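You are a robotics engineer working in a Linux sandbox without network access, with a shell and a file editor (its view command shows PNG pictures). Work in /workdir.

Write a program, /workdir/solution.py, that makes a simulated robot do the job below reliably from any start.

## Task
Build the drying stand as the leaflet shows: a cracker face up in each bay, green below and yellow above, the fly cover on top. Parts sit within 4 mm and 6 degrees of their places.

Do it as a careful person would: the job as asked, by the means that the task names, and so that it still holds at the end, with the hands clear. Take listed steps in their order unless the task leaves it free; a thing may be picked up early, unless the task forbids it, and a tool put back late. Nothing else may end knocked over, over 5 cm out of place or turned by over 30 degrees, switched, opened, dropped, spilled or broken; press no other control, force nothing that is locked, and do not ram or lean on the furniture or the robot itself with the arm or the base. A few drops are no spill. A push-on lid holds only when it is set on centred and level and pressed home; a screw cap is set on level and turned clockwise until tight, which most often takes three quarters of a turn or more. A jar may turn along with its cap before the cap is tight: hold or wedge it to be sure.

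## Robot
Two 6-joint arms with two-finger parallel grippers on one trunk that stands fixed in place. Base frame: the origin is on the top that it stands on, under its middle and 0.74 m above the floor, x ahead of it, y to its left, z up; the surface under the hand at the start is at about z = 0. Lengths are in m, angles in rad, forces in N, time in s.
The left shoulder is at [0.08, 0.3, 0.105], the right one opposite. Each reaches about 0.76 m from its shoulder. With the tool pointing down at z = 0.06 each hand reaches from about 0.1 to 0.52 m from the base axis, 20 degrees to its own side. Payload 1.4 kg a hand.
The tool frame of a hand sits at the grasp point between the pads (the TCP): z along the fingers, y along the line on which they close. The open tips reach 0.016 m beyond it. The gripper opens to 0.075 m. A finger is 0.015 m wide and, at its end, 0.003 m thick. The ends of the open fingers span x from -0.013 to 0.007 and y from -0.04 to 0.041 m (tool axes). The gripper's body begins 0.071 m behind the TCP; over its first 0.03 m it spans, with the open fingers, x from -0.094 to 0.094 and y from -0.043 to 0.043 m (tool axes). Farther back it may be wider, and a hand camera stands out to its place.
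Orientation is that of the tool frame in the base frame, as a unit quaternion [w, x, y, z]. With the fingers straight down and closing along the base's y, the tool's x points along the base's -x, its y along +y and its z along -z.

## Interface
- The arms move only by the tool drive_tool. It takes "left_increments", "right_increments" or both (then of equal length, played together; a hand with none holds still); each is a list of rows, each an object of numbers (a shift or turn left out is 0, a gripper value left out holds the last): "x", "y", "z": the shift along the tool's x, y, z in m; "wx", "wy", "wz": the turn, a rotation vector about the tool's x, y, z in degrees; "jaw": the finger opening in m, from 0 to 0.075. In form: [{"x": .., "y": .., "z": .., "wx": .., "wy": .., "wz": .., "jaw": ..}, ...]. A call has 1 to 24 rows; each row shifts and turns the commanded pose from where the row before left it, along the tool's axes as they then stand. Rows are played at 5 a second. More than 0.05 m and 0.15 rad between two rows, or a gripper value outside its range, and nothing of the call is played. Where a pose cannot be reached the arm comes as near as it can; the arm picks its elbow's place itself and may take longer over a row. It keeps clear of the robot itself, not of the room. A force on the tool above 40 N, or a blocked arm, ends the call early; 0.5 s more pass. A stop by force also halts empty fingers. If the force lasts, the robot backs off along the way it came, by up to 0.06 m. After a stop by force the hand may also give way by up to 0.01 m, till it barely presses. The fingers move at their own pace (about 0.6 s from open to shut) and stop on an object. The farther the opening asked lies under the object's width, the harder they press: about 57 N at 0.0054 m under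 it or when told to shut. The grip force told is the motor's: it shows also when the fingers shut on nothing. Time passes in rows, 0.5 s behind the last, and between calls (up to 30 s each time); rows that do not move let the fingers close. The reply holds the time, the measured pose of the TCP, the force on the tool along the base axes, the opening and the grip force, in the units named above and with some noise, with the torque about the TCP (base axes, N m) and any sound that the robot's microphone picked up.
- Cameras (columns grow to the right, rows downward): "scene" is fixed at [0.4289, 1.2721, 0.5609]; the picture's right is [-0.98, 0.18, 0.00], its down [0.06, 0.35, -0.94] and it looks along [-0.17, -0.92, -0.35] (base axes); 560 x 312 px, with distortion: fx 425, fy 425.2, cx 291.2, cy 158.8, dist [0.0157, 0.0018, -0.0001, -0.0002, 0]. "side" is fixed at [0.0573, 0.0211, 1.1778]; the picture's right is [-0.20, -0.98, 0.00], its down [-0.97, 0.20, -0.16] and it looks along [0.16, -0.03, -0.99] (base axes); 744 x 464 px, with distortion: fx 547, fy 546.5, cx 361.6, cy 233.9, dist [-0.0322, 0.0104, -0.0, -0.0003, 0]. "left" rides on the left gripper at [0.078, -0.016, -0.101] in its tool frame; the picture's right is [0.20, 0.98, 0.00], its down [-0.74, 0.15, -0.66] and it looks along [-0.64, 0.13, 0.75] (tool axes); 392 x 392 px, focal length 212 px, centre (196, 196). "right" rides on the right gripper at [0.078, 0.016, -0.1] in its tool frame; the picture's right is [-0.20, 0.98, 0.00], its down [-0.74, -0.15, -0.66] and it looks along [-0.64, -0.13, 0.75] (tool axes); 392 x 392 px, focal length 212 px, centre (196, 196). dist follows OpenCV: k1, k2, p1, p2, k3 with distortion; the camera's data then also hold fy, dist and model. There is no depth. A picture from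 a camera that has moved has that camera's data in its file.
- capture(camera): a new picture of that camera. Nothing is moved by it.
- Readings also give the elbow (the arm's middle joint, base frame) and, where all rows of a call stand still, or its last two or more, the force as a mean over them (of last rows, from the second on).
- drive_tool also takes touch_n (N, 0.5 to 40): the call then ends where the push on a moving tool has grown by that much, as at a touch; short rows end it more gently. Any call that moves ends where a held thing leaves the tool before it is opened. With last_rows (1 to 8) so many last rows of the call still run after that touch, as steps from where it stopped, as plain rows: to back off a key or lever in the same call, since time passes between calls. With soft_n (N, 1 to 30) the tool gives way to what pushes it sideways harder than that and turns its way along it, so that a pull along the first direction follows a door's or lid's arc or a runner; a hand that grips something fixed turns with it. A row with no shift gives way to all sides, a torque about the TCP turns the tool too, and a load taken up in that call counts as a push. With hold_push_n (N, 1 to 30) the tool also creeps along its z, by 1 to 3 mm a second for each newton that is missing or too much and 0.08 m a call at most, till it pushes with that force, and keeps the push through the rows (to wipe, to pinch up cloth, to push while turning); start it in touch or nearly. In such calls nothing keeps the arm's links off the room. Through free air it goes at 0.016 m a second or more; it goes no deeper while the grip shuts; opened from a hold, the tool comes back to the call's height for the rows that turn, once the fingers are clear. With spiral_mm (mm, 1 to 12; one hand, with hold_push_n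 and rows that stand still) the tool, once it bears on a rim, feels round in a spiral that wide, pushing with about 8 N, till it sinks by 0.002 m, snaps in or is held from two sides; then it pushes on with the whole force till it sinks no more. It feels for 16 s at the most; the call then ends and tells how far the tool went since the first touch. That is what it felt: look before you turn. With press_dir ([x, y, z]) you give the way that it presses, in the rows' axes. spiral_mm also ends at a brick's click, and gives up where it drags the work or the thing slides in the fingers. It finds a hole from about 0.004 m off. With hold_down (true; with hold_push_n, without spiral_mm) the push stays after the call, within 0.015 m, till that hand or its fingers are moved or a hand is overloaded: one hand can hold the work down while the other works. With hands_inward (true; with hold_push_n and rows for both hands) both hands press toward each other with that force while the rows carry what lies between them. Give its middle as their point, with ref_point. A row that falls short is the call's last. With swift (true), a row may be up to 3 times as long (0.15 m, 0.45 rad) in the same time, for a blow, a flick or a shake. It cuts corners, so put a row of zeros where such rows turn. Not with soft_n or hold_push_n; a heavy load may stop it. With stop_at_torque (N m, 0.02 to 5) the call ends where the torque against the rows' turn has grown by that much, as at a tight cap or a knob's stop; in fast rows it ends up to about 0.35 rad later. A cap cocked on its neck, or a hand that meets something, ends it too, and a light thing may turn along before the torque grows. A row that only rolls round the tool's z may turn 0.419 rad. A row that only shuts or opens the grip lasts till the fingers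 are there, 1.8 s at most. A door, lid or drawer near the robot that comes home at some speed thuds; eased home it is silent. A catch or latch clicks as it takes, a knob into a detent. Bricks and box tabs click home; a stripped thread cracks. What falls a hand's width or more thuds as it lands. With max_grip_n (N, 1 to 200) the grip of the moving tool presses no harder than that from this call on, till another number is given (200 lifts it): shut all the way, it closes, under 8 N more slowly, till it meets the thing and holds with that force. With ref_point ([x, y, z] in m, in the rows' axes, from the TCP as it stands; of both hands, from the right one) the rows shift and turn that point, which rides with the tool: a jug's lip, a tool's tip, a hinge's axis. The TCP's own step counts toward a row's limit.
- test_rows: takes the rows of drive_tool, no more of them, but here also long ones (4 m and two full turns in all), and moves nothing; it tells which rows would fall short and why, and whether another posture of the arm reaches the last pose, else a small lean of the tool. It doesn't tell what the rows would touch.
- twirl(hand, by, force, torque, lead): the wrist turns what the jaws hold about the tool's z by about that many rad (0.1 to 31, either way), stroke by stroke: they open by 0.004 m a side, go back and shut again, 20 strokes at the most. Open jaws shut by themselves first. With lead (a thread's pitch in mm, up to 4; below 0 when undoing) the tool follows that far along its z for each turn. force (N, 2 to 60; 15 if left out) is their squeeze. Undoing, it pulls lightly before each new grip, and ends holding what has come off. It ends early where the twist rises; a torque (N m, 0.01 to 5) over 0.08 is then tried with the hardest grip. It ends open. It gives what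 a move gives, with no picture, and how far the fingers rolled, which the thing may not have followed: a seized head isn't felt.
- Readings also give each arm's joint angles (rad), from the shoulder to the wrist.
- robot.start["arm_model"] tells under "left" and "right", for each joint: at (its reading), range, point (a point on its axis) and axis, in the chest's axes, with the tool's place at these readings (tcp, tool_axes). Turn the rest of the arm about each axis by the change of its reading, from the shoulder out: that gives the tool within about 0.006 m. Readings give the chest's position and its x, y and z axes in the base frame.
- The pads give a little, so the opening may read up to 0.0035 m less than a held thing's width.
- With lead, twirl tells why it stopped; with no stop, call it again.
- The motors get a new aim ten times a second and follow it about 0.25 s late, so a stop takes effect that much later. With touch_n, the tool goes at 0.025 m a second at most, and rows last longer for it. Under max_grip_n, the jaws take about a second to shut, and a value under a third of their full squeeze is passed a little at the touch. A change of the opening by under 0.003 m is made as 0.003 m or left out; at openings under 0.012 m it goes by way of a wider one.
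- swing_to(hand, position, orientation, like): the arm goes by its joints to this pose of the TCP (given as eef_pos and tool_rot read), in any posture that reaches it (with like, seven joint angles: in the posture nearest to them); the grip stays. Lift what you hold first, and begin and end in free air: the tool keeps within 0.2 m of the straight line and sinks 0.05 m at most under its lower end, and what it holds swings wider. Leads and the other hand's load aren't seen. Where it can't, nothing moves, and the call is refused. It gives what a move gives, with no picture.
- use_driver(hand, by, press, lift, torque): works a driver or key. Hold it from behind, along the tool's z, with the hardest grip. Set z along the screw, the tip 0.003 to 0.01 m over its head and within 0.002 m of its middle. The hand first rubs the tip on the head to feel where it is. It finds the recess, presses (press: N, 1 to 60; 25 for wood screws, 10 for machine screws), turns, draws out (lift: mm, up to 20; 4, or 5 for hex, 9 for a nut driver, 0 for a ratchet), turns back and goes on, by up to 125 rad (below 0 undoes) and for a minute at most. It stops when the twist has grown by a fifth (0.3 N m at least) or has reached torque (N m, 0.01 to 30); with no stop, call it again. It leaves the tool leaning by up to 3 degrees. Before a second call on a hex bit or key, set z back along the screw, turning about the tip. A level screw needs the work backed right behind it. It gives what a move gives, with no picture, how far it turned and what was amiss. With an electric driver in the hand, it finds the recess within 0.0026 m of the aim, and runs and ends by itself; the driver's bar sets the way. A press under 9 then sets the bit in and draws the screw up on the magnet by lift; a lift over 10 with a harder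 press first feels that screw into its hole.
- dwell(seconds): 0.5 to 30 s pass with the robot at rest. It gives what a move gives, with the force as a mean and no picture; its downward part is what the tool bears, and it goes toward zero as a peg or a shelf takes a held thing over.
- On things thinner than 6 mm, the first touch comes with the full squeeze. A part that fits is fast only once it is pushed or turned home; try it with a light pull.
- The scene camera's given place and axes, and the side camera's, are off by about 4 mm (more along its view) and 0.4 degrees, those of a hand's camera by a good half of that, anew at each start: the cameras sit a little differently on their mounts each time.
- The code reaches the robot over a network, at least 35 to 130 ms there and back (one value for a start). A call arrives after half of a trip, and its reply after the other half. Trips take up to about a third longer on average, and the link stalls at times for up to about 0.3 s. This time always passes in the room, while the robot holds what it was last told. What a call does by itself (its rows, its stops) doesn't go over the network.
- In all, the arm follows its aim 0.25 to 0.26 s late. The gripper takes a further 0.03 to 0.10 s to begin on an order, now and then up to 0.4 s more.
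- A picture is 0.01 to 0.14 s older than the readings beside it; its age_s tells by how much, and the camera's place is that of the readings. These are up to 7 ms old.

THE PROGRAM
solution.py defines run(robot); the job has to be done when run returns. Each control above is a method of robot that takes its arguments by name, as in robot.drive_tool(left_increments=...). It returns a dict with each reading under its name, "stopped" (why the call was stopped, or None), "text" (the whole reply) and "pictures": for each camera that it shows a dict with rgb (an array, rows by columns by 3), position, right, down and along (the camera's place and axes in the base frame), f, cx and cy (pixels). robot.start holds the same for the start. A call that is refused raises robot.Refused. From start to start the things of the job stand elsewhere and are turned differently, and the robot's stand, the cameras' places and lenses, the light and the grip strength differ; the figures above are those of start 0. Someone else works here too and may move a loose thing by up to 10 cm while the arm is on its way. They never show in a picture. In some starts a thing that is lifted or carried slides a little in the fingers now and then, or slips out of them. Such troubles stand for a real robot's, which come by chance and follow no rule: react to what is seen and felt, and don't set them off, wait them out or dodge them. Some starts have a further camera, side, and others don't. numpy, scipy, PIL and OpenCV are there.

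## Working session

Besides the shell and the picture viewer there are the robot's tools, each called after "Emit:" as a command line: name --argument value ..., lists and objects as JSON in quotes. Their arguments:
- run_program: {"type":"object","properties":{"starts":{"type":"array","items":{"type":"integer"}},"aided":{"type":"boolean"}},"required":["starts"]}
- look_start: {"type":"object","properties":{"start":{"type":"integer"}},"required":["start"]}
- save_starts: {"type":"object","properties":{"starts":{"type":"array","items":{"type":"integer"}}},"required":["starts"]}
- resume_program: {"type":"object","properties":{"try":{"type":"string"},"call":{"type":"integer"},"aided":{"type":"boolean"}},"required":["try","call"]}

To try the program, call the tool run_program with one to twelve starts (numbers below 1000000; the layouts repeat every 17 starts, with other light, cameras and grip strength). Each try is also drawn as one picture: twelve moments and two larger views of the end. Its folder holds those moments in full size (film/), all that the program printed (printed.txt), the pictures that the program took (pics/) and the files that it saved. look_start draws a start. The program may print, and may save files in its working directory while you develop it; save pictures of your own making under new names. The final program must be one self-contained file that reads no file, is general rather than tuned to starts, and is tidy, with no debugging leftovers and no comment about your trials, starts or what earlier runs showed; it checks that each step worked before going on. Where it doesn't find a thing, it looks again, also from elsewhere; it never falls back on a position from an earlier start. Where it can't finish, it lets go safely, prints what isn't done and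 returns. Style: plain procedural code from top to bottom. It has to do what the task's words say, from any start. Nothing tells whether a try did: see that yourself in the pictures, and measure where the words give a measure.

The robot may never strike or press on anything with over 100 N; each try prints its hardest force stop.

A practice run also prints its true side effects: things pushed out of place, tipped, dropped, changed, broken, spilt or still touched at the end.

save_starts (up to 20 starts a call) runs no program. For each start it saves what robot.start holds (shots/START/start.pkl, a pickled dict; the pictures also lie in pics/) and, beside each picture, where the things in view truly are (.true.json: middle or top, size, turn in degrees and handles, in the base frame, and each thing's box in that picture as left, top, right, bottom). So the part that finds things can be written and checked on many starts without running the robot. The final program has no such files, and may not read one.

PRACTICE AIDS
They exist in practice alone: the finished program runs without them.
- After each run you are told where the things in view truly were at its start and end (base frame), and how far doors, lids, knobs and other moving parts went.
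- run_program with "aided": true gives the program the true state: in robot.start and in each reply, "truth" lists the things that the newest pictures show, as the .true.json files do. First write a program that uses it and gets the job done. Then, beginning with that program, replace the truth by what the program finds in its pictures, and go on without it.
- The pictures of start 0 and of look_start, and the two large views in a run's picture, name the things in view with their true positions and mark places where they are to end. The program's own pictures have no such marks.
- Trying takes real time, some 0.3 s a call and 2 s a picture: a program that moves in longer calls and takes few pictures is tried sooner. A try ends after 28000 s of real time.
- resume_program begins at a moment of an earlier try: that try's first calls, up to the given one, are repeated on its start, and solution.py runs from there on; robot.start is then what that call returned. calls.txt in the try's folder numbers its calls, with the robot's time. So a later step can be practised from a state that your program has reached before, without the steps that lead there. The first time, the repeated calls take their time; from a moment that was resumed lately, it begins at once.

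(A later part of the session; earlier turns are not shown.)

```bash
cd /workdir && ls && wc -l src/* && cat mk.py both.sh && cat src/a_model.py
```

```text
ba.pkl
ba.py
both.sh
cal.py
cal0.pkl
col.py
dbg.py
e1.py
e2.py
e3.py
e4.py
e5.py
ed.py
fake.py
kd.pkl
ke.py
ke2.py
ke3.py
keep_solution.py
kin.py
lib.py
m2.py
mk.py
mont.py
off.py
pics
probe_self.py
runs
shots
solution.py
src
src_bak1
src_bak2
src_bak3
st.py
start0
sv.py
t1.py
t10.py
t11.py
t12.py
t13.py
t14.py
t15.py
t16.py
t17.py
t18.py
t19.py
t2.py
t20.py
t21.py
t22.py
t23.py
t24.py
t25.py
t26.py
t27.py
t28.py
t29.py
t3.pkl
t3.py
t30.py
t31.py
t32.py
t33.py
t34.py
t35.py
t36.py
t37.py
t38.py
t4.py
t5.py
t6.py
t7.py
t8.py
t9.py
tr.py
v
vis.py
zoom.py
  386 src/a_model.py
  367 src/b_vision.py
  236 src/c_motion.py
  185 src/d_find.py
  278 src/e_handle.py
  125 src/f_job.py
 1577 total
import sys,glob
src=''.join(open(f).read() for f in sorted(glob.glob('src/*.py')))
for extra in sys.argv[1:]:
    src+='\n\n'+open(extra).read()
open('solution.py','w').write(src)
#!/bin/bash
# usage: both.sh script a b c ... ; splits args over two processes
s=$1; shift; a=(); b=(); i=0
for x in "$@"; do if (( i++ % 2 )); then b+=($x); else a+=($x); fi; done
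python3 $s ${a[@]} > v/a.txt 2>&1 & python3 $s ${b[@]} > v/b.txt 2>&1; wait; cat v/a.txt v/b.txt
"""Builds the drying stand: four posts, two net frames with their crackers, and the fly cover.

The hand cameras do all the looking. Outlines of the parts are fitted to each picture, and one
Kalman filter holds both the parts' poses and the arms' errors. Each part is found, picked up,
lowered into its place in small checked steps, and measured there before the next one is begun.
"""

from copy import deepcopy
from itertools import product, takewhile

import cv2
import numpy as np
from scipy.ndimage import gaussian_filter
from scipy.spatial import ConvexHull, cKDTree
from scipy.spatial.distance import cdist

MM = 0.001
DEG = np.pi / 180
X, Y, Z = range(3)
HANDS = ("left", "right")
OTHER = {"left": "right", "right": "left"}


# ---------------------------------------------------------------------------------- poses

def shift(x=0.0, y=0.0, z=0.0):
    T = np.eye(4)
    T[:3, 3] = x, y, z
    return T


def turn(axis, angle):
    i, j = (axis + 1) % 3, (axis + 2) % 3
    T = np.eye(4)
    T[i, i] = T[j, j] = np.cos(angle)
    T[j, i] = np.sin(angle)
    T[i, j] = -T[j, i]
    return T


def inverse(T):
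    back = np.eye(4)
    back[:3, :3] = T[:3, :3].T
    back[:3, 3] = -T[:3, 3] @ T[:3, :3]
    return back


def twist(v):
    """The pose with shift v[:3] and rotation vector v[3:]."""
    T = shift(*v[:3])
    T[:3, :3] = cv2.Rodrigues(np.array(v[3:], float))[0]
    return T


def untwist(T):
    return np.concatenate([T[:3, 3], cv2.Rodrigues(T[:3, :3].copy())[0].ravel()])


def adjoint(T):
    """Turns a small motion in the axes of T into one in base axes."""
    x, y, z = T[:3, 3]
    A = np.zeros((6, 6))
    A[:3, :3] = A[3:, 3:] = T[:3, :3]
    A[:3, 3:] = np.array([[0, -z, y], [z, 0, -x], [-y, x, 0]]) @ T[:3, :3]
    return A


def moved(T, points):
    return points @ T[:3, :3].T + T[:3, 3]


def ramp(value, zero, one):
    return np.clip((value - zero) / (one - zero), 0, 1)


def norm(v):
    return np.linalg.norm(v, axis=-1)


# ---------------------------------------------------------------------------------- the arms

FOOT = {"left": shift(0.06, 0.3, 0.105), "right": shift(0.06, -0.3, 0.105)}
SHOULDER, UPPER_ARM, FOREARM, CRANK, WRIST = 0.02, 0.264, 0.2522, 0.2402, 0.0739
LINKS = [shift(), shift(SHOULDER), shift(z=UPPER_ARM), shift(-0.06, 0, 0.245), shift(z=WRIST), shift()]
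AXES = [Z, Y, Y, Y, X, Z]
TCP = shift(0.044, 0, 0.1663)
LOWEST = np.array([-2.4, -1.3, 0.42, -1.536, -1.536, -2.059])
HIGHEST = np.array([2.4, 2.059, 2.95, 1.536, 1.536, 2.059])
BACKLASH = 0.002
RESTING = np.array([0.0, -0.6, 1.5, 1.2, 0.0, 0.0])
DOWN = turn(Y, np.pi)


def link_frames(foot, q):
    """The frames of the six joints and of the tool."""
    frames = []
    for link, axis, angle in zip(LINKS, AXES, q):
        foot = foot @ link @ turn(axis, angle)
        frames.append(foot)
    return frames + [foot @ TCP]


def joint_angles(foot, tool):
    """The joint angles that give this tool pose, whatever their range; None if it is too far."""
    wrist = inverse(foot) @ tool @ inverse(TCP)
    heading = np.arctan2(wrist[1, 3], wrist[0, 3])
    M = turn(Z, -heading) @ wrist
    pitch = np.arctan2(M[0, 2], M[2, 2]) % (2 * np.pi)
    out, up = M[0, 3] - SHOULDER - WRIST * np.sin(pitch), M[2, 3] - WRIST * np.cos(pitch)
    cosine = (out ** 2 + up ** 2 - UPPER_ARM ** 2 - FOREARM ** 2) / (2 * UPPER_ARM * FOREARM)
    if abs(cosine) >= 1:
        return None
    bend = np.arccos(cosine)
    shoulder = np.arctan2(out, up) - np.arctan2(FOREARM * np.sin(bend), UPPER_ARM + FOREARM * cosine)
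    return np.array([heading, shoulder, bend + CRANK, pitch - shoulder - bend - CRANK,
                     np.arcsin(np.clip(-M[1, 2], -1, 1)), np.arctan2(M[1, 0], M[1, 1])])


def sag(q):
    """How far each joint gives under the weight of the hand, unseen by its motor."""
    pitch = q[1] + q[2] + q[3]
    roll_lever = 0.04 * np.sin(q[4]) * np.cos(pitch)
    wrist_lever = (WRIST + 0.04 * np.cos(q[4])) * np.sin(pitch)
    elbow_lever = wrist_lever + FOREARM * np.sin(q[1] + q[2] - CRANK)
    shoulder_lever = elbow_lever + UPPER_ARM * np.sin(q[1])
    return np.array([0, 0.0204 * shoulder_lever, -0.0118 * elbow_lever,
                     0.0506 * wrist_lever + 0.001 * np.tanh(wrist_lever / 0.005),
                     0.127 * roll_lever + 0.0015 * np.tanh(roll_lever / 0.005), 0])


def arm_balls():
    """Balls (x, y, z, radius in mm) that cover each link of an arm, in that link's frame."""
    foot = [(0, 0, -75, 48), (0, 0, -38, 50), (12, 0, 0, 52)]
    upper_arm = [(0, 0, z, 42) for z in (75, 115, 155, 195, 240)]
    forearm = [(-15, 0, 0, 55)] + [(-60, 0, z, 38) for z in (30, 75, 120, 165, 205, 245)]
    wrist = [(0, 0, 25, 35), (-40, 0, 74, 36), (-65, 0, 74, 36)]
    motor = [(0, 0, z, 33) for z in (-10, 20, 50)]
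    return {0: foot, 1: upper_arm, 2: forearm, 3: wrist, 5: motor}


def finger_balls():
    """Balls that cover the finger on the +y side when it is shut, in the tool frame (mm)."""
    balls = []
    for z in (14.5, 10, 4, -3, -11, -20, -31, -45, -62):
        radius = np.interp(-z, (-16, 17, 49), (3, 7.5, 26)) / 2
        back = np.interp(-z, (-16, 35, 58), (-6, -50, -95))
        count = int((7 - back) / max(5.5, 1.4 * radius)) + 1
        balls += [(x, radius, z, radius) for x in np.linspace(7 - radius, back + radius, count)]
    return balls


def palm_balls(side):
    """Balls that cover the gripper's body and its camera, in the tool frame (mm)."""
    body = [(x, y, -82, 20) for x in (-78, -55, -32, -9) for y in (-36, -12, 12, 36)]
    stalk = [(x, side * (x + 20) / 6, -112 + x / 12, 9) for x in (-10, 5, 20, 35, 50)]
    return body + stalk + [(80, side * 16 + y, -104, 17) for y in (-8, 8)]


ARM_BALLS = {link: np.array(balls) * MM for link, balls in arm_balls().items()}
FINGER_BALLS = np.array(finger_balls()) * MM
PALM_BALLS = {"left": np.array(palm_balls(-1)) * MM, "right": np.array(palm_balls(1)) * MM}
FOOT_BALLS = len(ARM_BALLS[0])
LONG_LINKS = FOOT_BALLS + len(ARM_BALLS[1]) + len(ARM_BALLS[2]) - 2
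ALL_LINKS = sum(map(len, ARM_BALLS.values()))


# ---------------------------------------------------------------------------------- the parts

PLAIN, WOOD, BAMBOO, YELLOW, GREEN, PURPLE, RED, BLUE, WHITE, PALE, HOLE = range(11)

# Range of hue (degrees) and of saturation in the plane of log(red / green) and log(blue / green).
HUES = {WOOD: (-58, -22, 0.22, 1.2), BAMBOO: (-84, -58, 0.3, 1.05), YELLOW: (-95, -70, 0.85, 9),
        GREEN: (-150, -97, 0.35, 9), PURPLE: (24, 60, 0.35, 9), RED: (-8, 24, 0.55, 9),
        BLUE: (115, 175, 0.45, 9)}


def solid(corners, colour, rounded):
    """A convex piece with the given corners (mm). Pieces that are PLAIN have no outline to match."""
    corners = np.array(corners, float) * MM
    hull = ConvexHull(corners)
    faces, edges = hull.equations, []
    for i in range(0 if colour == PLAIN else len(faces)):
        for k, j in enumerate(hull.neighbors[i]):
            if j > i and faces[i, :3] @ faces[j, :3] < 0.9999:
                a, b = corners[np.delete(hull.simplices[i], k)]
                count = max(1, round(norm(b - a) / (3 * MM)))
                edges += [np.concatenate([a + (s + 0.5) / count * (b - a), (b - a) / count, faces[i], faces[j]])
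                          for s in range(count)]
    half = np.ptp(corners, axis=0) / 2
    return dict(colour=colour, faces=np.unique(faces.round(6), axis=0), edges=np.reshape(edges, (-1, 14)),
                middle=corners.min(0) + half, half=half, rounding=half[X] if rounded else 0.0)


def box(xs, ys, zs, colour=PLAIN):
    return solid([(x, y, z) for x in xs for y in ys for z in zs], colour, False)


def lathe(profile, colour=PLAIN, x=0, y=0):
    """A round piece about an upright axis, from pairs of height and radius."""
    angles = np.arange(20) * np.pi / 10
    return solid([(x + 1.006 * r * np.cos(a), y + 1.006 * r * np.sin(a), z) for z, r in profile for a in angles],
                 colour, True)


HOLES = [(x, y) for x in (-131, 131) for y in (-29, 29)]
BAYS = (-78, 0, 78)
BASE_TOP, POST_FOOT, POST_LENGTH, NET, FRAME_TOP = 28 * MM, 8 * MM, 127 * MM, 4 * MM, 16 * MM
BOARD_TOP, CRACKER_RADIUS, HOLDER_FLOOR, LEAFLET_SLOPE = 8 * MM, 27.5 * MM, 5.5 * MM, 62 * DEG
HOLDER_HOLES = np.array([-82.5, -27.5, 27.5, 82.5]) * MM
LEDGE = {"purple": 56 * MM, "red": 112 * MM}


def bores(radius, z):
    return [lathe([(z - 0.1, radius), (z + 0.05, radius)], HOLE, x, y) for x, y in HOLES]


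def net_frame(colour, bore):
    pieces = [box((-115.5, 115.5), (-38.5, 38.5), (0.5, 3.5), colour)]
    for s in (-1, 1):
        pieces += [box((s * 115.5, s * 146), (-46, 46), (0, 16), colour),
                   box((-115.5, 115.5), (s * 38.5, s * 46), (0, 16), BAMBOO),
                   box((s * 36.8, s * 41.2), (-38.5, 38.5), (0.5, 10.8), BAMBOO)]
    return pieces + bores(bore, 16)


def cracker(colour):
    return [lathe([(2, 24), (5, 27), (8, 26), (11, 18)], colour), lathe([(11, 13.3), (14.8, 8)], PURPLE)]


SHAPES = {
    "base": [box((-146, 146), (-58, 58), (0, 28), WOOD)] + bores(9.2, 28),
    "holder": [box((-110, 110), (-18, 18), (0, 20), WOOD)],
    "post": [lathe([(0, 6), (1.5, 7), (20, 7)], BAMBOO), lathe([(20, 10.5), (48, 10.5)], BAMBOO),
             lathe([(48, 7.1), (102, 7.1), (104, 5.5)], BAMBOO), lathe([(103, 4), (119, 4), (127, 0.8)], BAMBOO)],
    "purple": net_frame(PURPLE, 8.9),
    "red": net_frame(RED, 5.5),
    "green": cracker(GREEN),
    "yellow": cracker(YELLOW),
    "cover": [box((-112, 112), (-46, 46), (25.7, 26), WHITE), box((-111.9, 111.9), (-45.9, 45.9), (0, 25.7), PALE),
              lathe([(26, 12), (52, 12)])],
    "board": [box((-122.5, 122.5), (-82.5, 82.5), (7.7, 8), WHITE), box((-122.3, 122.3), (-82.3, 82.3), (0, 7.7))],
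    "leaflet": [box((0, 305), (-215, 215), (-15, 0))],
    "table": [box((-500, 1500), (-1500, 1500), (-100, 0))],
    "wall": [box((0, 500), (-1500, 1500), (0, 1500))],
    "trunk": [lathe([(0, 52), (85, 52)], x=-10), lathe([(0, 35), (900, 35)], x=-20)]
    + [box((20, 100), (y - 102, y + 102), (0, 12)) for y in (-300, 300)],
    "unexplored": [box((190, 800), (-1000, 1000), (0, 135))],
    "haze": [box((-220, 220), (-220, 220), (0, 100))],
    "camera": [],
}

# The points of each part that must be well over their places as it is lowered (m).
KEY_POINTS = {kind: np.array(points) * MM for kinds, points in (
    (["post"], [(0, 0, 0), (0, 0, 40)]), (["purple", "red"], [(x, y, 0) for x, y in HOLES]),
    (["green", "yellow"], [(-10, 0, 0), (10, 0, 0)]), (["cover"], [(-112, 0, 0), (112, 0, 0)])) for kind in kinds}


# ---------------------------------------------------------------------------------- what is known

# belief: the filter's state and covariance, with six numbers for each slot. parts: each thing's kind, what it is
# on or held by, and its rough pose there. arms: the latest readings. session: the robot and other odds and ends.
belief, slots, parts, arms, session = {}, {}, {}, {}, {}


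def spread(across, up, tilt, spin):
    """Standard deviations of a pose, from mm and degrees."""
    return np.array([across * MM, across * MM, up * MM, tilt * DEG, tilt * DEG, spin * DEG])


def believe(slot, sigma, mean=0.0):
    """Starts a slot of the filter afresh."""
    if slot not in slots:
        slots[slot] = slice(len(belief["x"]), len(belief["x"]) + 6)
        belief.update(x=np.pad(belief["x"], (0, 6)), P=np.pad(belief["P"], (0, 6)))
    at = slots[slot]
    belief["x"][at] = mean
    belief["P"][at] = belief["P"][:, at] = 0
    belief["P"][at, at] = np.diag(np.square(sigma))


def loosen(slot, sigma, axes=np.eye(4)):
    """Allows for an unseen motion of this size, along and about the given axes of the slot's own frame."""
    belief["P"][slots[slot], slots[slot]] += adjoint(axes) @ np.diag(np.square(sigma)) @ adjoint(axes).T


def snapshot():
    return deepcopy((belief, slots, parts))


def restore(saved):
    for store, old in zip((belief, slots, parts), deepcopy(saved)):
        store.clear()
        store.update(old)


def estimate(slot):
    return belief["x"][slots[slot]]


def true_foot(hand):
    return FOOT[hand] @ twist(estimate(hand + " foot") + estimate(hand + " give"))


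def true_frames(hand, q):
    """The true link frames of an arm whose motors read q."""
    slack = np.array([arms[hand]["slack"], 0, 0, 0, 0, 0])
    return link_frames(true_foot(hand), q + sag(q) + slack + estimate(hand + " joints") + estimate(hand + " play"))


def allow_play(hand, factor=1):
    """Forgets the errors that an arm gets anew in each posture. An arm that is almost straight may fall short."""
    heading, shoulder, elbow = arms[hand]["q"][:3]
    believe(hand + " play", factor * np.array([0.06, 0.04, 0.04, 0.06, 0.09, 0.07]) * DEG)
    believe(hand + " give", spread(factor - 1, factor - 1, 0, 0) / 2)
    loosen(hand + " give", spread(0, 5 * ramp(elbow, 0.95, 0.5), 0, 0),
           turn(Z, heading) @ turn(Y, shoulder + (elbow - CRANK) / 2))


def motor_angles(hand, tool, margin=0.02):
    """The motor angles that truly bring the tool to this pose; None if it is out of reach."""
    q = joint_angles(true_foot(hand), tool)
    if q is None:
        return None
    q = q - estimate(hand + " joints") - estimate(hand + " play")
    q = q - sag(q)
    q[0] -= arms[hand]["slack"]
    return q if min((q - LOWEST).min(), (HIGHEST - q).min()) > margin else None


def pose_and_slope(name):
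    """The pose of a part or hand, and how it moves with the filter's state."""
    if name in parts:
        T, slope = pose_and_slope(parts[name]["on"])
        T = T @ parts[name]["anchor"] @ twist(estimate(name))
        slope[:, slots[name]] = adjoint(T)
        return T, slope
    slope = np.zeros((6, len(belief["x"])))
    if name is None:
        return np.eye(4), slope
    frames = true_frames(name, arms[name]["q"])
    slope[:, slots[name + " foot"]] = slope[:, slots[name + " give"]] = adjoint(true_foot(name))
    screws = np.array([adjoint(frame)[:, 3 + axis] for frame, axis in zip(frames, AXES)]).T
    slope[:, slots[name + " joints"]] = slope[:, slots[name + " play"]] = screws
    return frames[-1], slope


def where(name):
    return pose_and_slope(name)[0]


def kind_of(name):
    return name.split()[0]


def note_part(name, on, pose, sigma=np.zeros(6)):
    """Records that a part is at this pose (base frame) and moves with `on`: a hand, a part or nothing."""
    parts[name] = dict(on=on, anchor=inverse(where(on)) @ pose, doubt=0)
    believe(name, sigma)


def lost(name):
    """Whether much of the part's outline was missing from the latest pictures."""
    return parts[name]["doubt"] > 45


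def between(a, b):
    """The pose of b in the frame of a."""
    return inverse(where(a)) @ where(b)


def family(name):
    """The part or hand, and all that rides on it."""
    return [name] + [member for child in parts if parts[child]["on"] == name for member in family(child)]


def held_by(hand):
    return [name for name in family(hand)[1:] if kind_of(name) != "camera"]


def balls_of(hand, q, jaw):
    """The balls (x, y, z, radius) that cover an arm: its links, its fingers, and last its camera."""
    frames = true_frames(hand, q)
    finger = FINGER_BALLS + [0, jaw / 2, 0, 0]
    groups = [(frames[link], balls) for link, balls in ARM_BALLS.items()]
    groups.append((frames[-1], np.concatenate([finger, finger * [1, -1, 1, 1], PALM_BALLS[hand]])))
    return np.concatenate([np.column_stack([moved(T, balls[:, :3]), balls[:, 3]]) for T, balls in groups]), frames[-1]
```

```bash
cd /workdir && cat src/b_vision.py
```

```text
# ---------------------------------------------------------------------------------- seeing

# How far the true outline may stray from the modelled one (mm), and how much of it must be matched.
ROUGHNESS = np.array([{GREEN: 2.0, YELLOW: 2.0, WHITE: 0.6, PALE: 0.6}.get(colour, 0.15) for colour in range(HOLE + 1)])
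LEAST_SHARE = {"green": 0.45, "yellow": 0.45, "cover": 0.5, "board": 0.5, "post": 0.5}
LOST_SHARE = 0.3

# Parts whose long sides still match when they have been moved along them, so that their ends must match too.
OBLONG = ("base", "holder", "purple", "red", "cover")


def develop(picture):
    """A picture's light values, and a map for each colour of how well the pixels agree with it."""
    rgb = picture["rgb"].astype(np.float32)
    soft = cv2.GaussianBlur(rgb, (0, 0), 0.8) + 4
    u, v = np.log(soft[..., 0] / soft[..., 1]), np.log(soft[..., 2] / soft[..., 1])
    grey = (np.hypot(u, v) < 0.25) & (soft[..., 1] > 45)
    if grey.sum() > 1000:
        u, v = u - np.median(u[grey]), v - np.median(v[grey])
    hue, saturation = np.degrees(np.arctan2(v, u)), np.hypot(u, v)
    maps = np.zeros((HOLE + 1,) + u.shape, np.float32)
    for colour, (first, last, weakest, strongest) in HUES.items():
        maps[colour] = (ramp(hue, first - 4, first + 4) * ramp(hue, last + 4, last - 4)
                        * ramp(saturation, 0.6 * weakest, 1.3 * weakest)
                        * ramp(saturation, 1.2 * strongest, 0.9 * strongest))
    maps[WHITE] = maps[PALE] = 5 * np.log(soft.min(2))
    maps[HOLE] = -2.5 * np.log(soft.sum(2))
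    return dict(light=cv2.GaussianBlur(255 * (rgb / 255) ** 1.8, (0, 0), 0.6), maps=maps, f=picture["f"],
                centre=np.array([picture["cx"], picture["cy"]]) - 0.5)


def pixels(view, points):
    """Where points in the camera's frame show in the picture."""
    return points[..., :2] / np.maximum(points[..., 2:], 1e-3) * view["f"] + view["centre"]


def inside(view, px, border=4):
    return (np.abs(px - view["centre"]) < view["centre"] - border).all(-1)


def rays(view, px):
    directions = np.column_stack([(px - view["centre"]) / view["f"], np.ones(len(px))])
    return directions / norm(directions)[:, None]


def sample(image, px):
    px = px.astype(np.float32)
    return cv2.remap(image, px[..., 0], px[..., 1], cv2.INTER_LINEAR, borderMode=cv2.BORDER_REPLICATE)


def agreement(view, colours, px):
    """For each row of pixels, how well they agree with that row's colour."""
    values = np.zeros(px.shape[:-1], np.float32)
    for colour in np.unique(colours):
        values[colours == colour] = sample(view["maps"][colour], px[colours == colour])
    return values


def first_hits(camera, directions, names):
    """Casts rays from the camera; gives the number, colour and distance of the first piece that each meets."""
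    count = len(directions)
    piece_hit, colour_hit, depth, number = np.zeros(count, int), np.full(count, PLAIN), np.full(count, 9.0), 0
    for name in names:
        M = inverse(where(name)) @ camera
        eye, along = M[:3, 3], directions @ M[:3, :3].T
        for piece in SHAPES[kind_of(name)]:
            number += 1
            to_middle, faces = piece["middle"] - eye, piece["faces"]
            miss = to_middle @ to_middle - np.maximum(along @ to_middle, 0) ** 2
            near = np.flatnonzero(miss < piece["half"] @ piece["half"])
            if len(near):
                slant = along[near] @ faces[:, :3].T + 1e-12
                cross = -(faces[:, :3] @ eye + faces[:, 3]) / slant
                enter, leave = np.where(slant < 0, cross, -9).max(1), np.where(slant > 0, cross, 9).min(1)
                hit = (0 < enter) & (enter < leave) & (enter < depth[near])
                piece_hit[near[hit]], colour_hit[near[hit]], depth[near[hit]] = number, piece["colour"], enter[hit]
    return piece_hit, colour_hit, depth


def robot_depth(camera, directions, balls):
    """How far each ray from the camera gets before it meets the robot."""
    centres, radii = moved(inverse(camera), balls[:, :3]), 1.2 * balls[:, 3] + 1.5 * MM
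    ahead = (centres[:, Z] > 0) & (norm(centres) > radii + 0.015)
    centres, radii = centres[ahead].astype(np.float32), radii[ahead].astype(np.float32)
    along = directions.astype(np.float32) @ centres.T
    return np.where((centres ** 2).sum(1) - along ** 2 < radii ** 2, along - radii, 9).min(1, initial=9)


def robot_balls():
    return np.concatenate([balls_of(hand, arms[hand]["q"], arms[hand]["jaw"])[0] for hand in HANDS])


def in_sight():
    """The parts that may show in a picture."""
    return [name for name in parts if kind_of(name) not in ("camera", "table", "wall", "unexplored", "haze")]


def outlines(view, names):
    """Points along the visible outlines of the named parts, as the belief has them."""
    camera, shown, rows, number = where(view["camera"]), in_sight(), [np.zeros((0, 13))], 0
    for name in shown:
        M = inverse(camera) @ where(name)
        eye = inverse(M)[:, 3]
        for piece in SHAPES[kind_of(name)]:
            number += 1
            if name not in names:
                continue
            edges = piece["edges"]
            edges = edges[(edges[:, 6:10] @ eye > 0) != (edges[:, 10:] @ eye > 0)]
            seen = moved(M, edges[:, :3])
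            px = pixels(view, seen)
            along = pixels(view, moved(M, edges[:, :3] + edges[:, 3:6])) - px
            length = norm(along) + 1e-9
            normal = along[:, ::-1] * [1, -1] / length[:, None]
            inward = pixels(view, seen + 0.02 * (moved(M, piece["middle"]) - seen)) - px
            normal *= -np.sign((normal * inward).sum(1))[:, None]
            tags = np.full((len(edges), 3), (names.index(name), number, piece["colour"]))
            block = np.column_stack([edges[:, :3], px, normal, np.minimum(length, 4) / 4, norm(seen), tags, edges[:, 3]])
            rows.append(block[(seen[:, Z] > 0.02) & inside(view, px) & (norm(seen) < 0.7)])
    rows = np.concatenate(rows)
    px, normal, (part, piece, colour) = rows[:, 3:5], rows[:, 5:7], rows[:, 9:12].astype(int).T
    directions = rays(view, np.concatenate([px - 0.7 * normal, px + 0.7 * normal, px + 3 * normal]))
    pieces, colours, _ = (a.reshape(3, -1) for a in first_hits(camera, directions, shown))
    clear = robot_depth(camera, directions, robot_balls()).reshape(3, -1) > rows[:, 8] + 10 * MM
    keep = (pieces[0] == piece) & (colours[1:] != colour).all(0) & clear.all(0)
    rough = ROUGHNESS[colour] * MM * view["f"] / rows[:, 8]
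    edges = dict(point=rows[:, :3], px=px, normal=normal, weight=rows[:, 7], rough=rough, part=part,
                 inner=colour, outer=colours[1], crosswise=np.abs(rows[:, 12]) < 0.5 * MM)
    return {key: value[keep] for key, value in edges.items()}


def match(view, edges, reach):
    """Seeks each outline point's edge across the outline; gives its offset in pixels and how sure it is."""
    steps = np.arange(-np.ceil(reach.max()) - 3, np.ceil(reach.max()) + 3.1, 0.5)
    line = edges["px"][:, None] + steps[:, None] * edges["normal"][:, None]
    light = sample(view["light"], line)
    inner, outer = agreement(view, edges["inner"], line), agreement(view, edges["outer"], line)
    outer[edges["outer"] >= WHITE] = 0
    ends = np.maximum(inner[:, 2:-10], inner[:, 3:-9]) - inner[:, 10:-2]
    begins = np.maximum(outer[:, 10:-2], outer[:, 9:-3]) - outer[:, 2:-10]
    fitting = np.clip(np.maximum(ends, 0.7 * begins), 0.45 * np.isin(edges["inner"], (WHITE, PALE))[:, None], 1)
    step = norm(light[:, 7:-5] - light[:, 5:-7])
    contrast = step / (light[:, 6:-6].mean(2) + 12)
    fitting[:, 1:-1] *= (step[:, 1:-1] >= step[:, :-2]) & (step[:, 1:-1] > step[:, 2:])
    away = steps[6:-6] / reach[:, None]
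    score = fitting * np.sqrt(np.minimum(contrast, 0.4)) * np.exp(-0.5 * away ** 2) * (np.abs(away) <= 1)
    i, j = np.arange(len(score)), score[:, 1:-1].argmax(1) + 1
    before, peak, after = step[i, j - 1], step[i, j], step[i, j + 1]
    offset = steps[6 + j] + 0.25 * np.clip((before - after) / np.minimum(before - 2 * peak + after, -1e-9), -1, 1)
    return offset + 0.15, fitting[i, j] * ramp(contrast[i, j], 0.04, 0.2) * (score[i, j] > 0)


def common_shift(view, edges, chosen, reach):
    """The shift in the picture that best lays the chosen outline points on their colours."""
    steps = np.arange(-reach, reach + 0.1, 2)
    shifts = np.stack(np.meshgrid(steps, steps), -1).reshape(-1, 2)
    chosen = chosen[::1 + len(chosen) // 400]
    px, normal, colour = edges["px"][chosen, None] + shifts, edges["normal"][chosen, None], edges["inner"][chosen]
    score = sum(edges["weight"][chosen] @ np.clip(agreement(view, colour, px - gap * normal)
                                                  - agreement(view, colour, px + gap * normal), -0.3, 1)
                for gap in (1.5, 4))
    return shifts[(score * (1 - 0.2 * norm(shifts) / reach)).argmax()]


def project_edges(view, edges, names):
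    """The outline points' pixels now, and how they move across the outline with the filter's state."""
    camera, camera_slope = pose_and_slope(view["camera"])
    px, slope = np.zeros_like(edges["px"]), np.zeros((len(edges["px"]), len(belief["x"])))
    for index in np.unique(edges["part"]):
        own = edges["part"] == index
        T, part_slope = pose_and_slope(names[index])
        points, normal = moved(T, edges["point"][own]), edges["normal"][own]
        seen = moved(inverse(camera), points)
        across = np.column_stack([normal, -(normal * seen[:, :2]).sum(1) / seen[:, Z]]) * view["f"] / seen[:, 2:]
        across = across @ camera[:3, :3].T
        px[own] = pixels(view, seen)
        slope[own] = np.column_stack([across, np.cross(points, across)]) @ (part_slope - camera_slope)
    return px, slope


def fit(view, names):
    """Updates the belief from one picture; gives for each part its length of outline and the share that matched."""
    before, P = belief["x"].copy(), belief["P"]
    reach_limit, verdict = 32.0, {}
    for stage in range(7):
        edges = outlines(view, names)
        if edges["weight"].sum() < 5:
            belief["x"] = before
            return {}
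        px, slope = project_edges(view, edges, names)
        used = np.flatnonzero(np.abs(slope).max(0) > 1e-9)
        slope, prior = slope[:, used], P[np.ix_(used, used)]
        reach = np.clip(3 * np.sqrt(((slope @ prior) * slope).sum(1)), 2.5, reach_limit)
        vague = np.flatnonzero(reach > 12) if stage == 0 else []
        if len(vague) > 20:
            reach_limit = 24.0
            offset, sure = np.zeros(len(px)), np.zeros(len(px))
            offset[vague] = edges["normal"][vague] @ common_shift(view, edges, vague, reach.max())
            sure[vague] = 1
        else:
            reach_limit = min(reach.max(), 16)
            offset, sure = match(view, edges, np.minimum(reach + edges["rough"], 16))
        target = px + offset[:, None] * edges["normal"]
        last = reach_limit <= 2.5 and stage > 0
        for _ in range(3):
            px, slope = project_edges(view, edges, names)
            error, slope = ((target - px) * edges["normal"]).sum(1), slope[:, used]
            scale = np.hypot(0.25 * np.minimum(reach, reach_limit), 1.5 * edges["rough"])
            weight = sure * edges["weight"] / (1 + (error / scale) ** 2) / (1.0 + scale ** 2)
            information = slope.T @ (weight[:, None] * slope)
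            pull = slope.T @ (weight * error) + information @ (belief["x"] - before)[used]
            gain = P[:, used] @ np.linalg.inv(np.eye(len(used)) + information @ prior)
            belief["x"] = before + gain @ pull
        if last:
            break
        reach_limit = max(2.5, 0.55 * reach_limit)
    P = P - gain @ information @ P[used]
    belief["P"] = (P + P.T) / 2
    matched = edges["weight"] * (sure > 0.3) * (np.abs(error) < np.hypot(1.3, 1.2 * edges["rough"]))
    lit = sample(view["light"], px[:, None] + np.array([[-2.5], [2.5]]) * edges["normal"][:, None]).max((1, 2)) > 18
    telling = lit & ((edges["inner"] != BAMBOO) | (edges["outer"] != WOOD))
    for index in np.unique(edges["part"]):
        own = edges["part"] == index
        shown = np.maximum(edges["weight"] * telling, matched)[own] + 1e-9
        share = matched[own].sum() / shown.sum()
        if kind_of(names[index]) in OBLONG:
            ends = edges["crosswise"][own]
            share = min(share, (matched[own] @ ends + 3) / (shown @ ends + 3) + 0.15)
        verdict[names[index]] = (shown.sum(), share)
    return verdict


def matched(name, views):
    """How much outline the pictures showed of a part and what rides on it, and what share of that matched."""
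    verdicts = [view["verdict"].get(member, (0, 0)) for view in views for member in family(name)]
    lengths, shares = np.reshape(verdicts, (-1, 2)).T
    return lengths.sum(), lengths @ shares / max(lengths.sum(), 1e-6)


def misfits(verdict):
    return sum(length > 20 and share < LOST_SHARE for length, share in verdict.values())


def absorb(view, names):
    """Learns from one picture, leaving out parts that are not where they were thought."""
    now = dict(arms)
    arms.update(view["arms"])
    for hand in HANDS:
        if belief.get(hand) != arms[hand]["posture"]:
            allow_play(hand)
            loosen(hand + " joints", np.full(6, 0.01 * DEG))
            belief[hand] = arms[hand]["posture"]
    before = deepcopy(belief)
    verdict = fit(view, names)
    if misfits(verdict) >= 3:
        # With so many things amiss at once, it may rather be the camera that is off.
        belief.update(deepcopy(before))
        allow_play(parts[view["camera"]]["on"], 12)
        shaken, second = deepcopy(belief), fit(view, names)
        before, verdict = (shaken, second) if second and misfits(second) <= 1 else (before, verdict)
        belief.update(deepcopy(before))
        fit(view, names)
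    view["verdict"] = verdict
    absent = [name for name, (length, share) in verdict.items() if share < LEAST_SHARE.get(kind_of(name), 0.6)]
    if absent:
        belief.update(before)
        fit(view, [name for name in names if name not in absent])
    for name in verdict:
        length, share = matched(name, [view])
        if length > 10:
            parts[name]["doubt"] = (parts[name]["doubt"] + length * (share < LOST_SHARE)) * (name in absent and share < 0.6)
    view["pose"] = where(view["camera"])
    view["balls"] = robot_balls()
    arms.update(now)


def seen_at(views, colours, points):
    """The mean agreement of the points (rows by columns by 3) with the colours, and in how many views they show."""
    total, count = np.zeros(points.shape[:2], np.float32), np.zeros(points.shape[:2], np.float32)
    for view in views:
        side = np.arange(0, 2 * view["centre"][0] + 2, 4)
        grid = np.stack(np.meshgrid(side, side), -1)
        free = robot_depth(view["pose"], rays(view, grid.reshape(-1, 2)), view["balls"]) > 1
        free = cv2.erode(free.reshape(grid.shape[:2]).astype(np.float32), np.ones((3, 3)))
        seen = moved(inverse(view["pose"]), points)
        px = pixels(view, seen)
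        steep = ramp((view["pose"][Z, 3] - points[..., Z]) / norm(seen), 0.3, 0.75)
        weight = sample(free, px / 4) * inside(view, px, 2) * (seen[..., Z] > 0.03) * steep
        values = sum(view["maps"][colour] for colour in colours)
        if colours == [WHITE]:
            values = values - np.median(values[:len(values) // 2])
        total += weight * sample(values, px)
        count += weight
    return total / np.maximum(count, 1e-3), count


def rectangle(x, y, count=12):
    """Points and outward directions around a rectangle with these half sizes (mm)."""
    long_sides = [(x * s, y * side, 0, side) for s in np.linspace(-0.9, 0.9, count) for side in (-1, 1)]
    return long_sides + [(x * side, y * s, side, 0) for s in np.linspace(-0.6, 0.6, 6) for side in (-1, 1)]


def circle(radius):
    return [(radius * np.cos(a), radius * np.sin(a), np.cos(a), np.sin(a)) for a in np.arange(16) * np.pi / 8]


def negative(outline):
    return [(x, y, -nx, -ny) for x, y, nx, ny in outline]


# How a thing looks from above: the height of its outline (mm), the turns to try (degrees), and outlines with
# the colours that they enclose.
PLANS = {
    "base": (28, range(0, 180, 4), [([WOOD, BAMBOO, PURPLE, RED], rectangle(146, 58)), ([WOOD], rectangle(146, 58))]),
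    "holder": (18, range(0, 180, 4), [([WOOD, BAMBOO], rectangle(110, 18))]),
    "purple": (12, range(0, 180, 4), [([PURPLE, BAMBOO], rectangle(146, 46)), ([PURPLE], rectangle(146, 38))]),
    "red": (12, range(0, 180, 4), [([RED, BAMBOO], rectangle(146, 46)), ([RED], rectangle(146, 38))]),
    "cover": (24, range(0, 180, 4), [([WHITE], rectangle(112, 46))]),
    "board": (8, range(0, 180, 4), [([WHITE], rectangle(122.5, 82.5))]),
    "green": (9, [0], [([GREEN], circle(26) + negative(circle(10))), ([PURPLE], circle(10))]),
    "yellow": (9, [0], [([YELLOW], circle(26) + negative(circle(10))), ([PURPLE], circle(10))]),
    "leaflet": (45, [0], [([RED], [(24, y + 10 * side, 0, side) for y in (-25, -177) for side in (-1, 1)]
                          + [(24, y + 10 * side, 0, side) for y in (-25, -177) for side in (-1, 1)])]),
}


def candidates(plan, views, floor=0.0, count=4):
    """The likeliest poses of a thing that stands at the height `floor`, with their scores from 0 to 1."""
    height, turns, features = plan
    cell, gap, pad = 4 * MM, 7 * MM, 50
    xs, ys = np.arange(-0.05, 0.72, cell), np.arange(-0.85, 0.68, cell)
    points = np.stack(np.meshgrid(xs, ys, [floor + height * MM], indexing="ij"), -1)[:, :, 0]
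    maps = []
    for colours, _ in features:
        values, views_of_it = seen_at(views, colours, points)
        maps.append(np.pad(np.where(views_of_it > 0.05, values, np.nan), pad, constant_values=np.nan))
    best, best_turn = np.zeros(points.shape[:2], np.float32), np.zeros(points.shape[:2])
    for angle in np.array(turns) * DEG:
        score, R = np.zeros_like(best), turn(Z, angle)[:2, :2]
        for values, (_, outline) in zip(maps, features):
            for x, y, *outward in outline:
                (i, j), (k, m) = [pad + np.rint(R @ (np.array([x, y]) * MM + side * gap * np.array(outward)) / cell)
                                  .astype(int) for side in (-1, 1)]
                step = values[i:i + len(xs), j:j + len(ys)] - values[k:k + len(xs), m:m + len(ys)]
                score += np.fmin(np.fmax(step, 0), 1) / (len(outline) * len(features))
        best_turn[score > best] = angle
        best = np.maximum(best, score)
    best, found = cv2.GaussianBlur(best, (0, 0), 0.7), []
    for _ in range(count):
        i, j = np.unravel_index(best.argmax(), best.shape)
        found.append((best[i, j], shift(xs[i], ys[j], floor) @ turn(Z, best_turn[i, j])))
        best[norm(points[..., :2] - points[i, j, :2]) < 0.04] = 0
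    return found


def find_clutter(views, crackers):
    """Points that fill the upright pink, green and blue things beside the work, but for the crackers."""
    levels = np.arange(0.015, 0.13, 0.0125)
    floor = np.stack(np.meshgrid(np.arange(0.1, 0.72, 0.005), np.arange(0.0, 0.8, 0.005), [0], indexing="ij"), -1)[:, :, 0]
    layers = [seen_at(views, [GREEN, PURPLE, BLUE], floor + [0, 0, z]) for z in levels]
    agreeing = gaussian_filter([values * (count > 0.1) for values, count in layers], (1, 1.5, 1.5), mode="nearest")
    filled = np.logical_and.accumulate(agreeing > 0.57)
    filled &= norm(floor[:, :, None, :2] - crackers).min(2) > 0.045
    filled[1:] |= filled[5]
    return np.concatenate([floor[filled[i]] + [0, 0, levels[i] + 0.004] for i in range(1, len(levels))] + [[[9, 9, 9]]])
```

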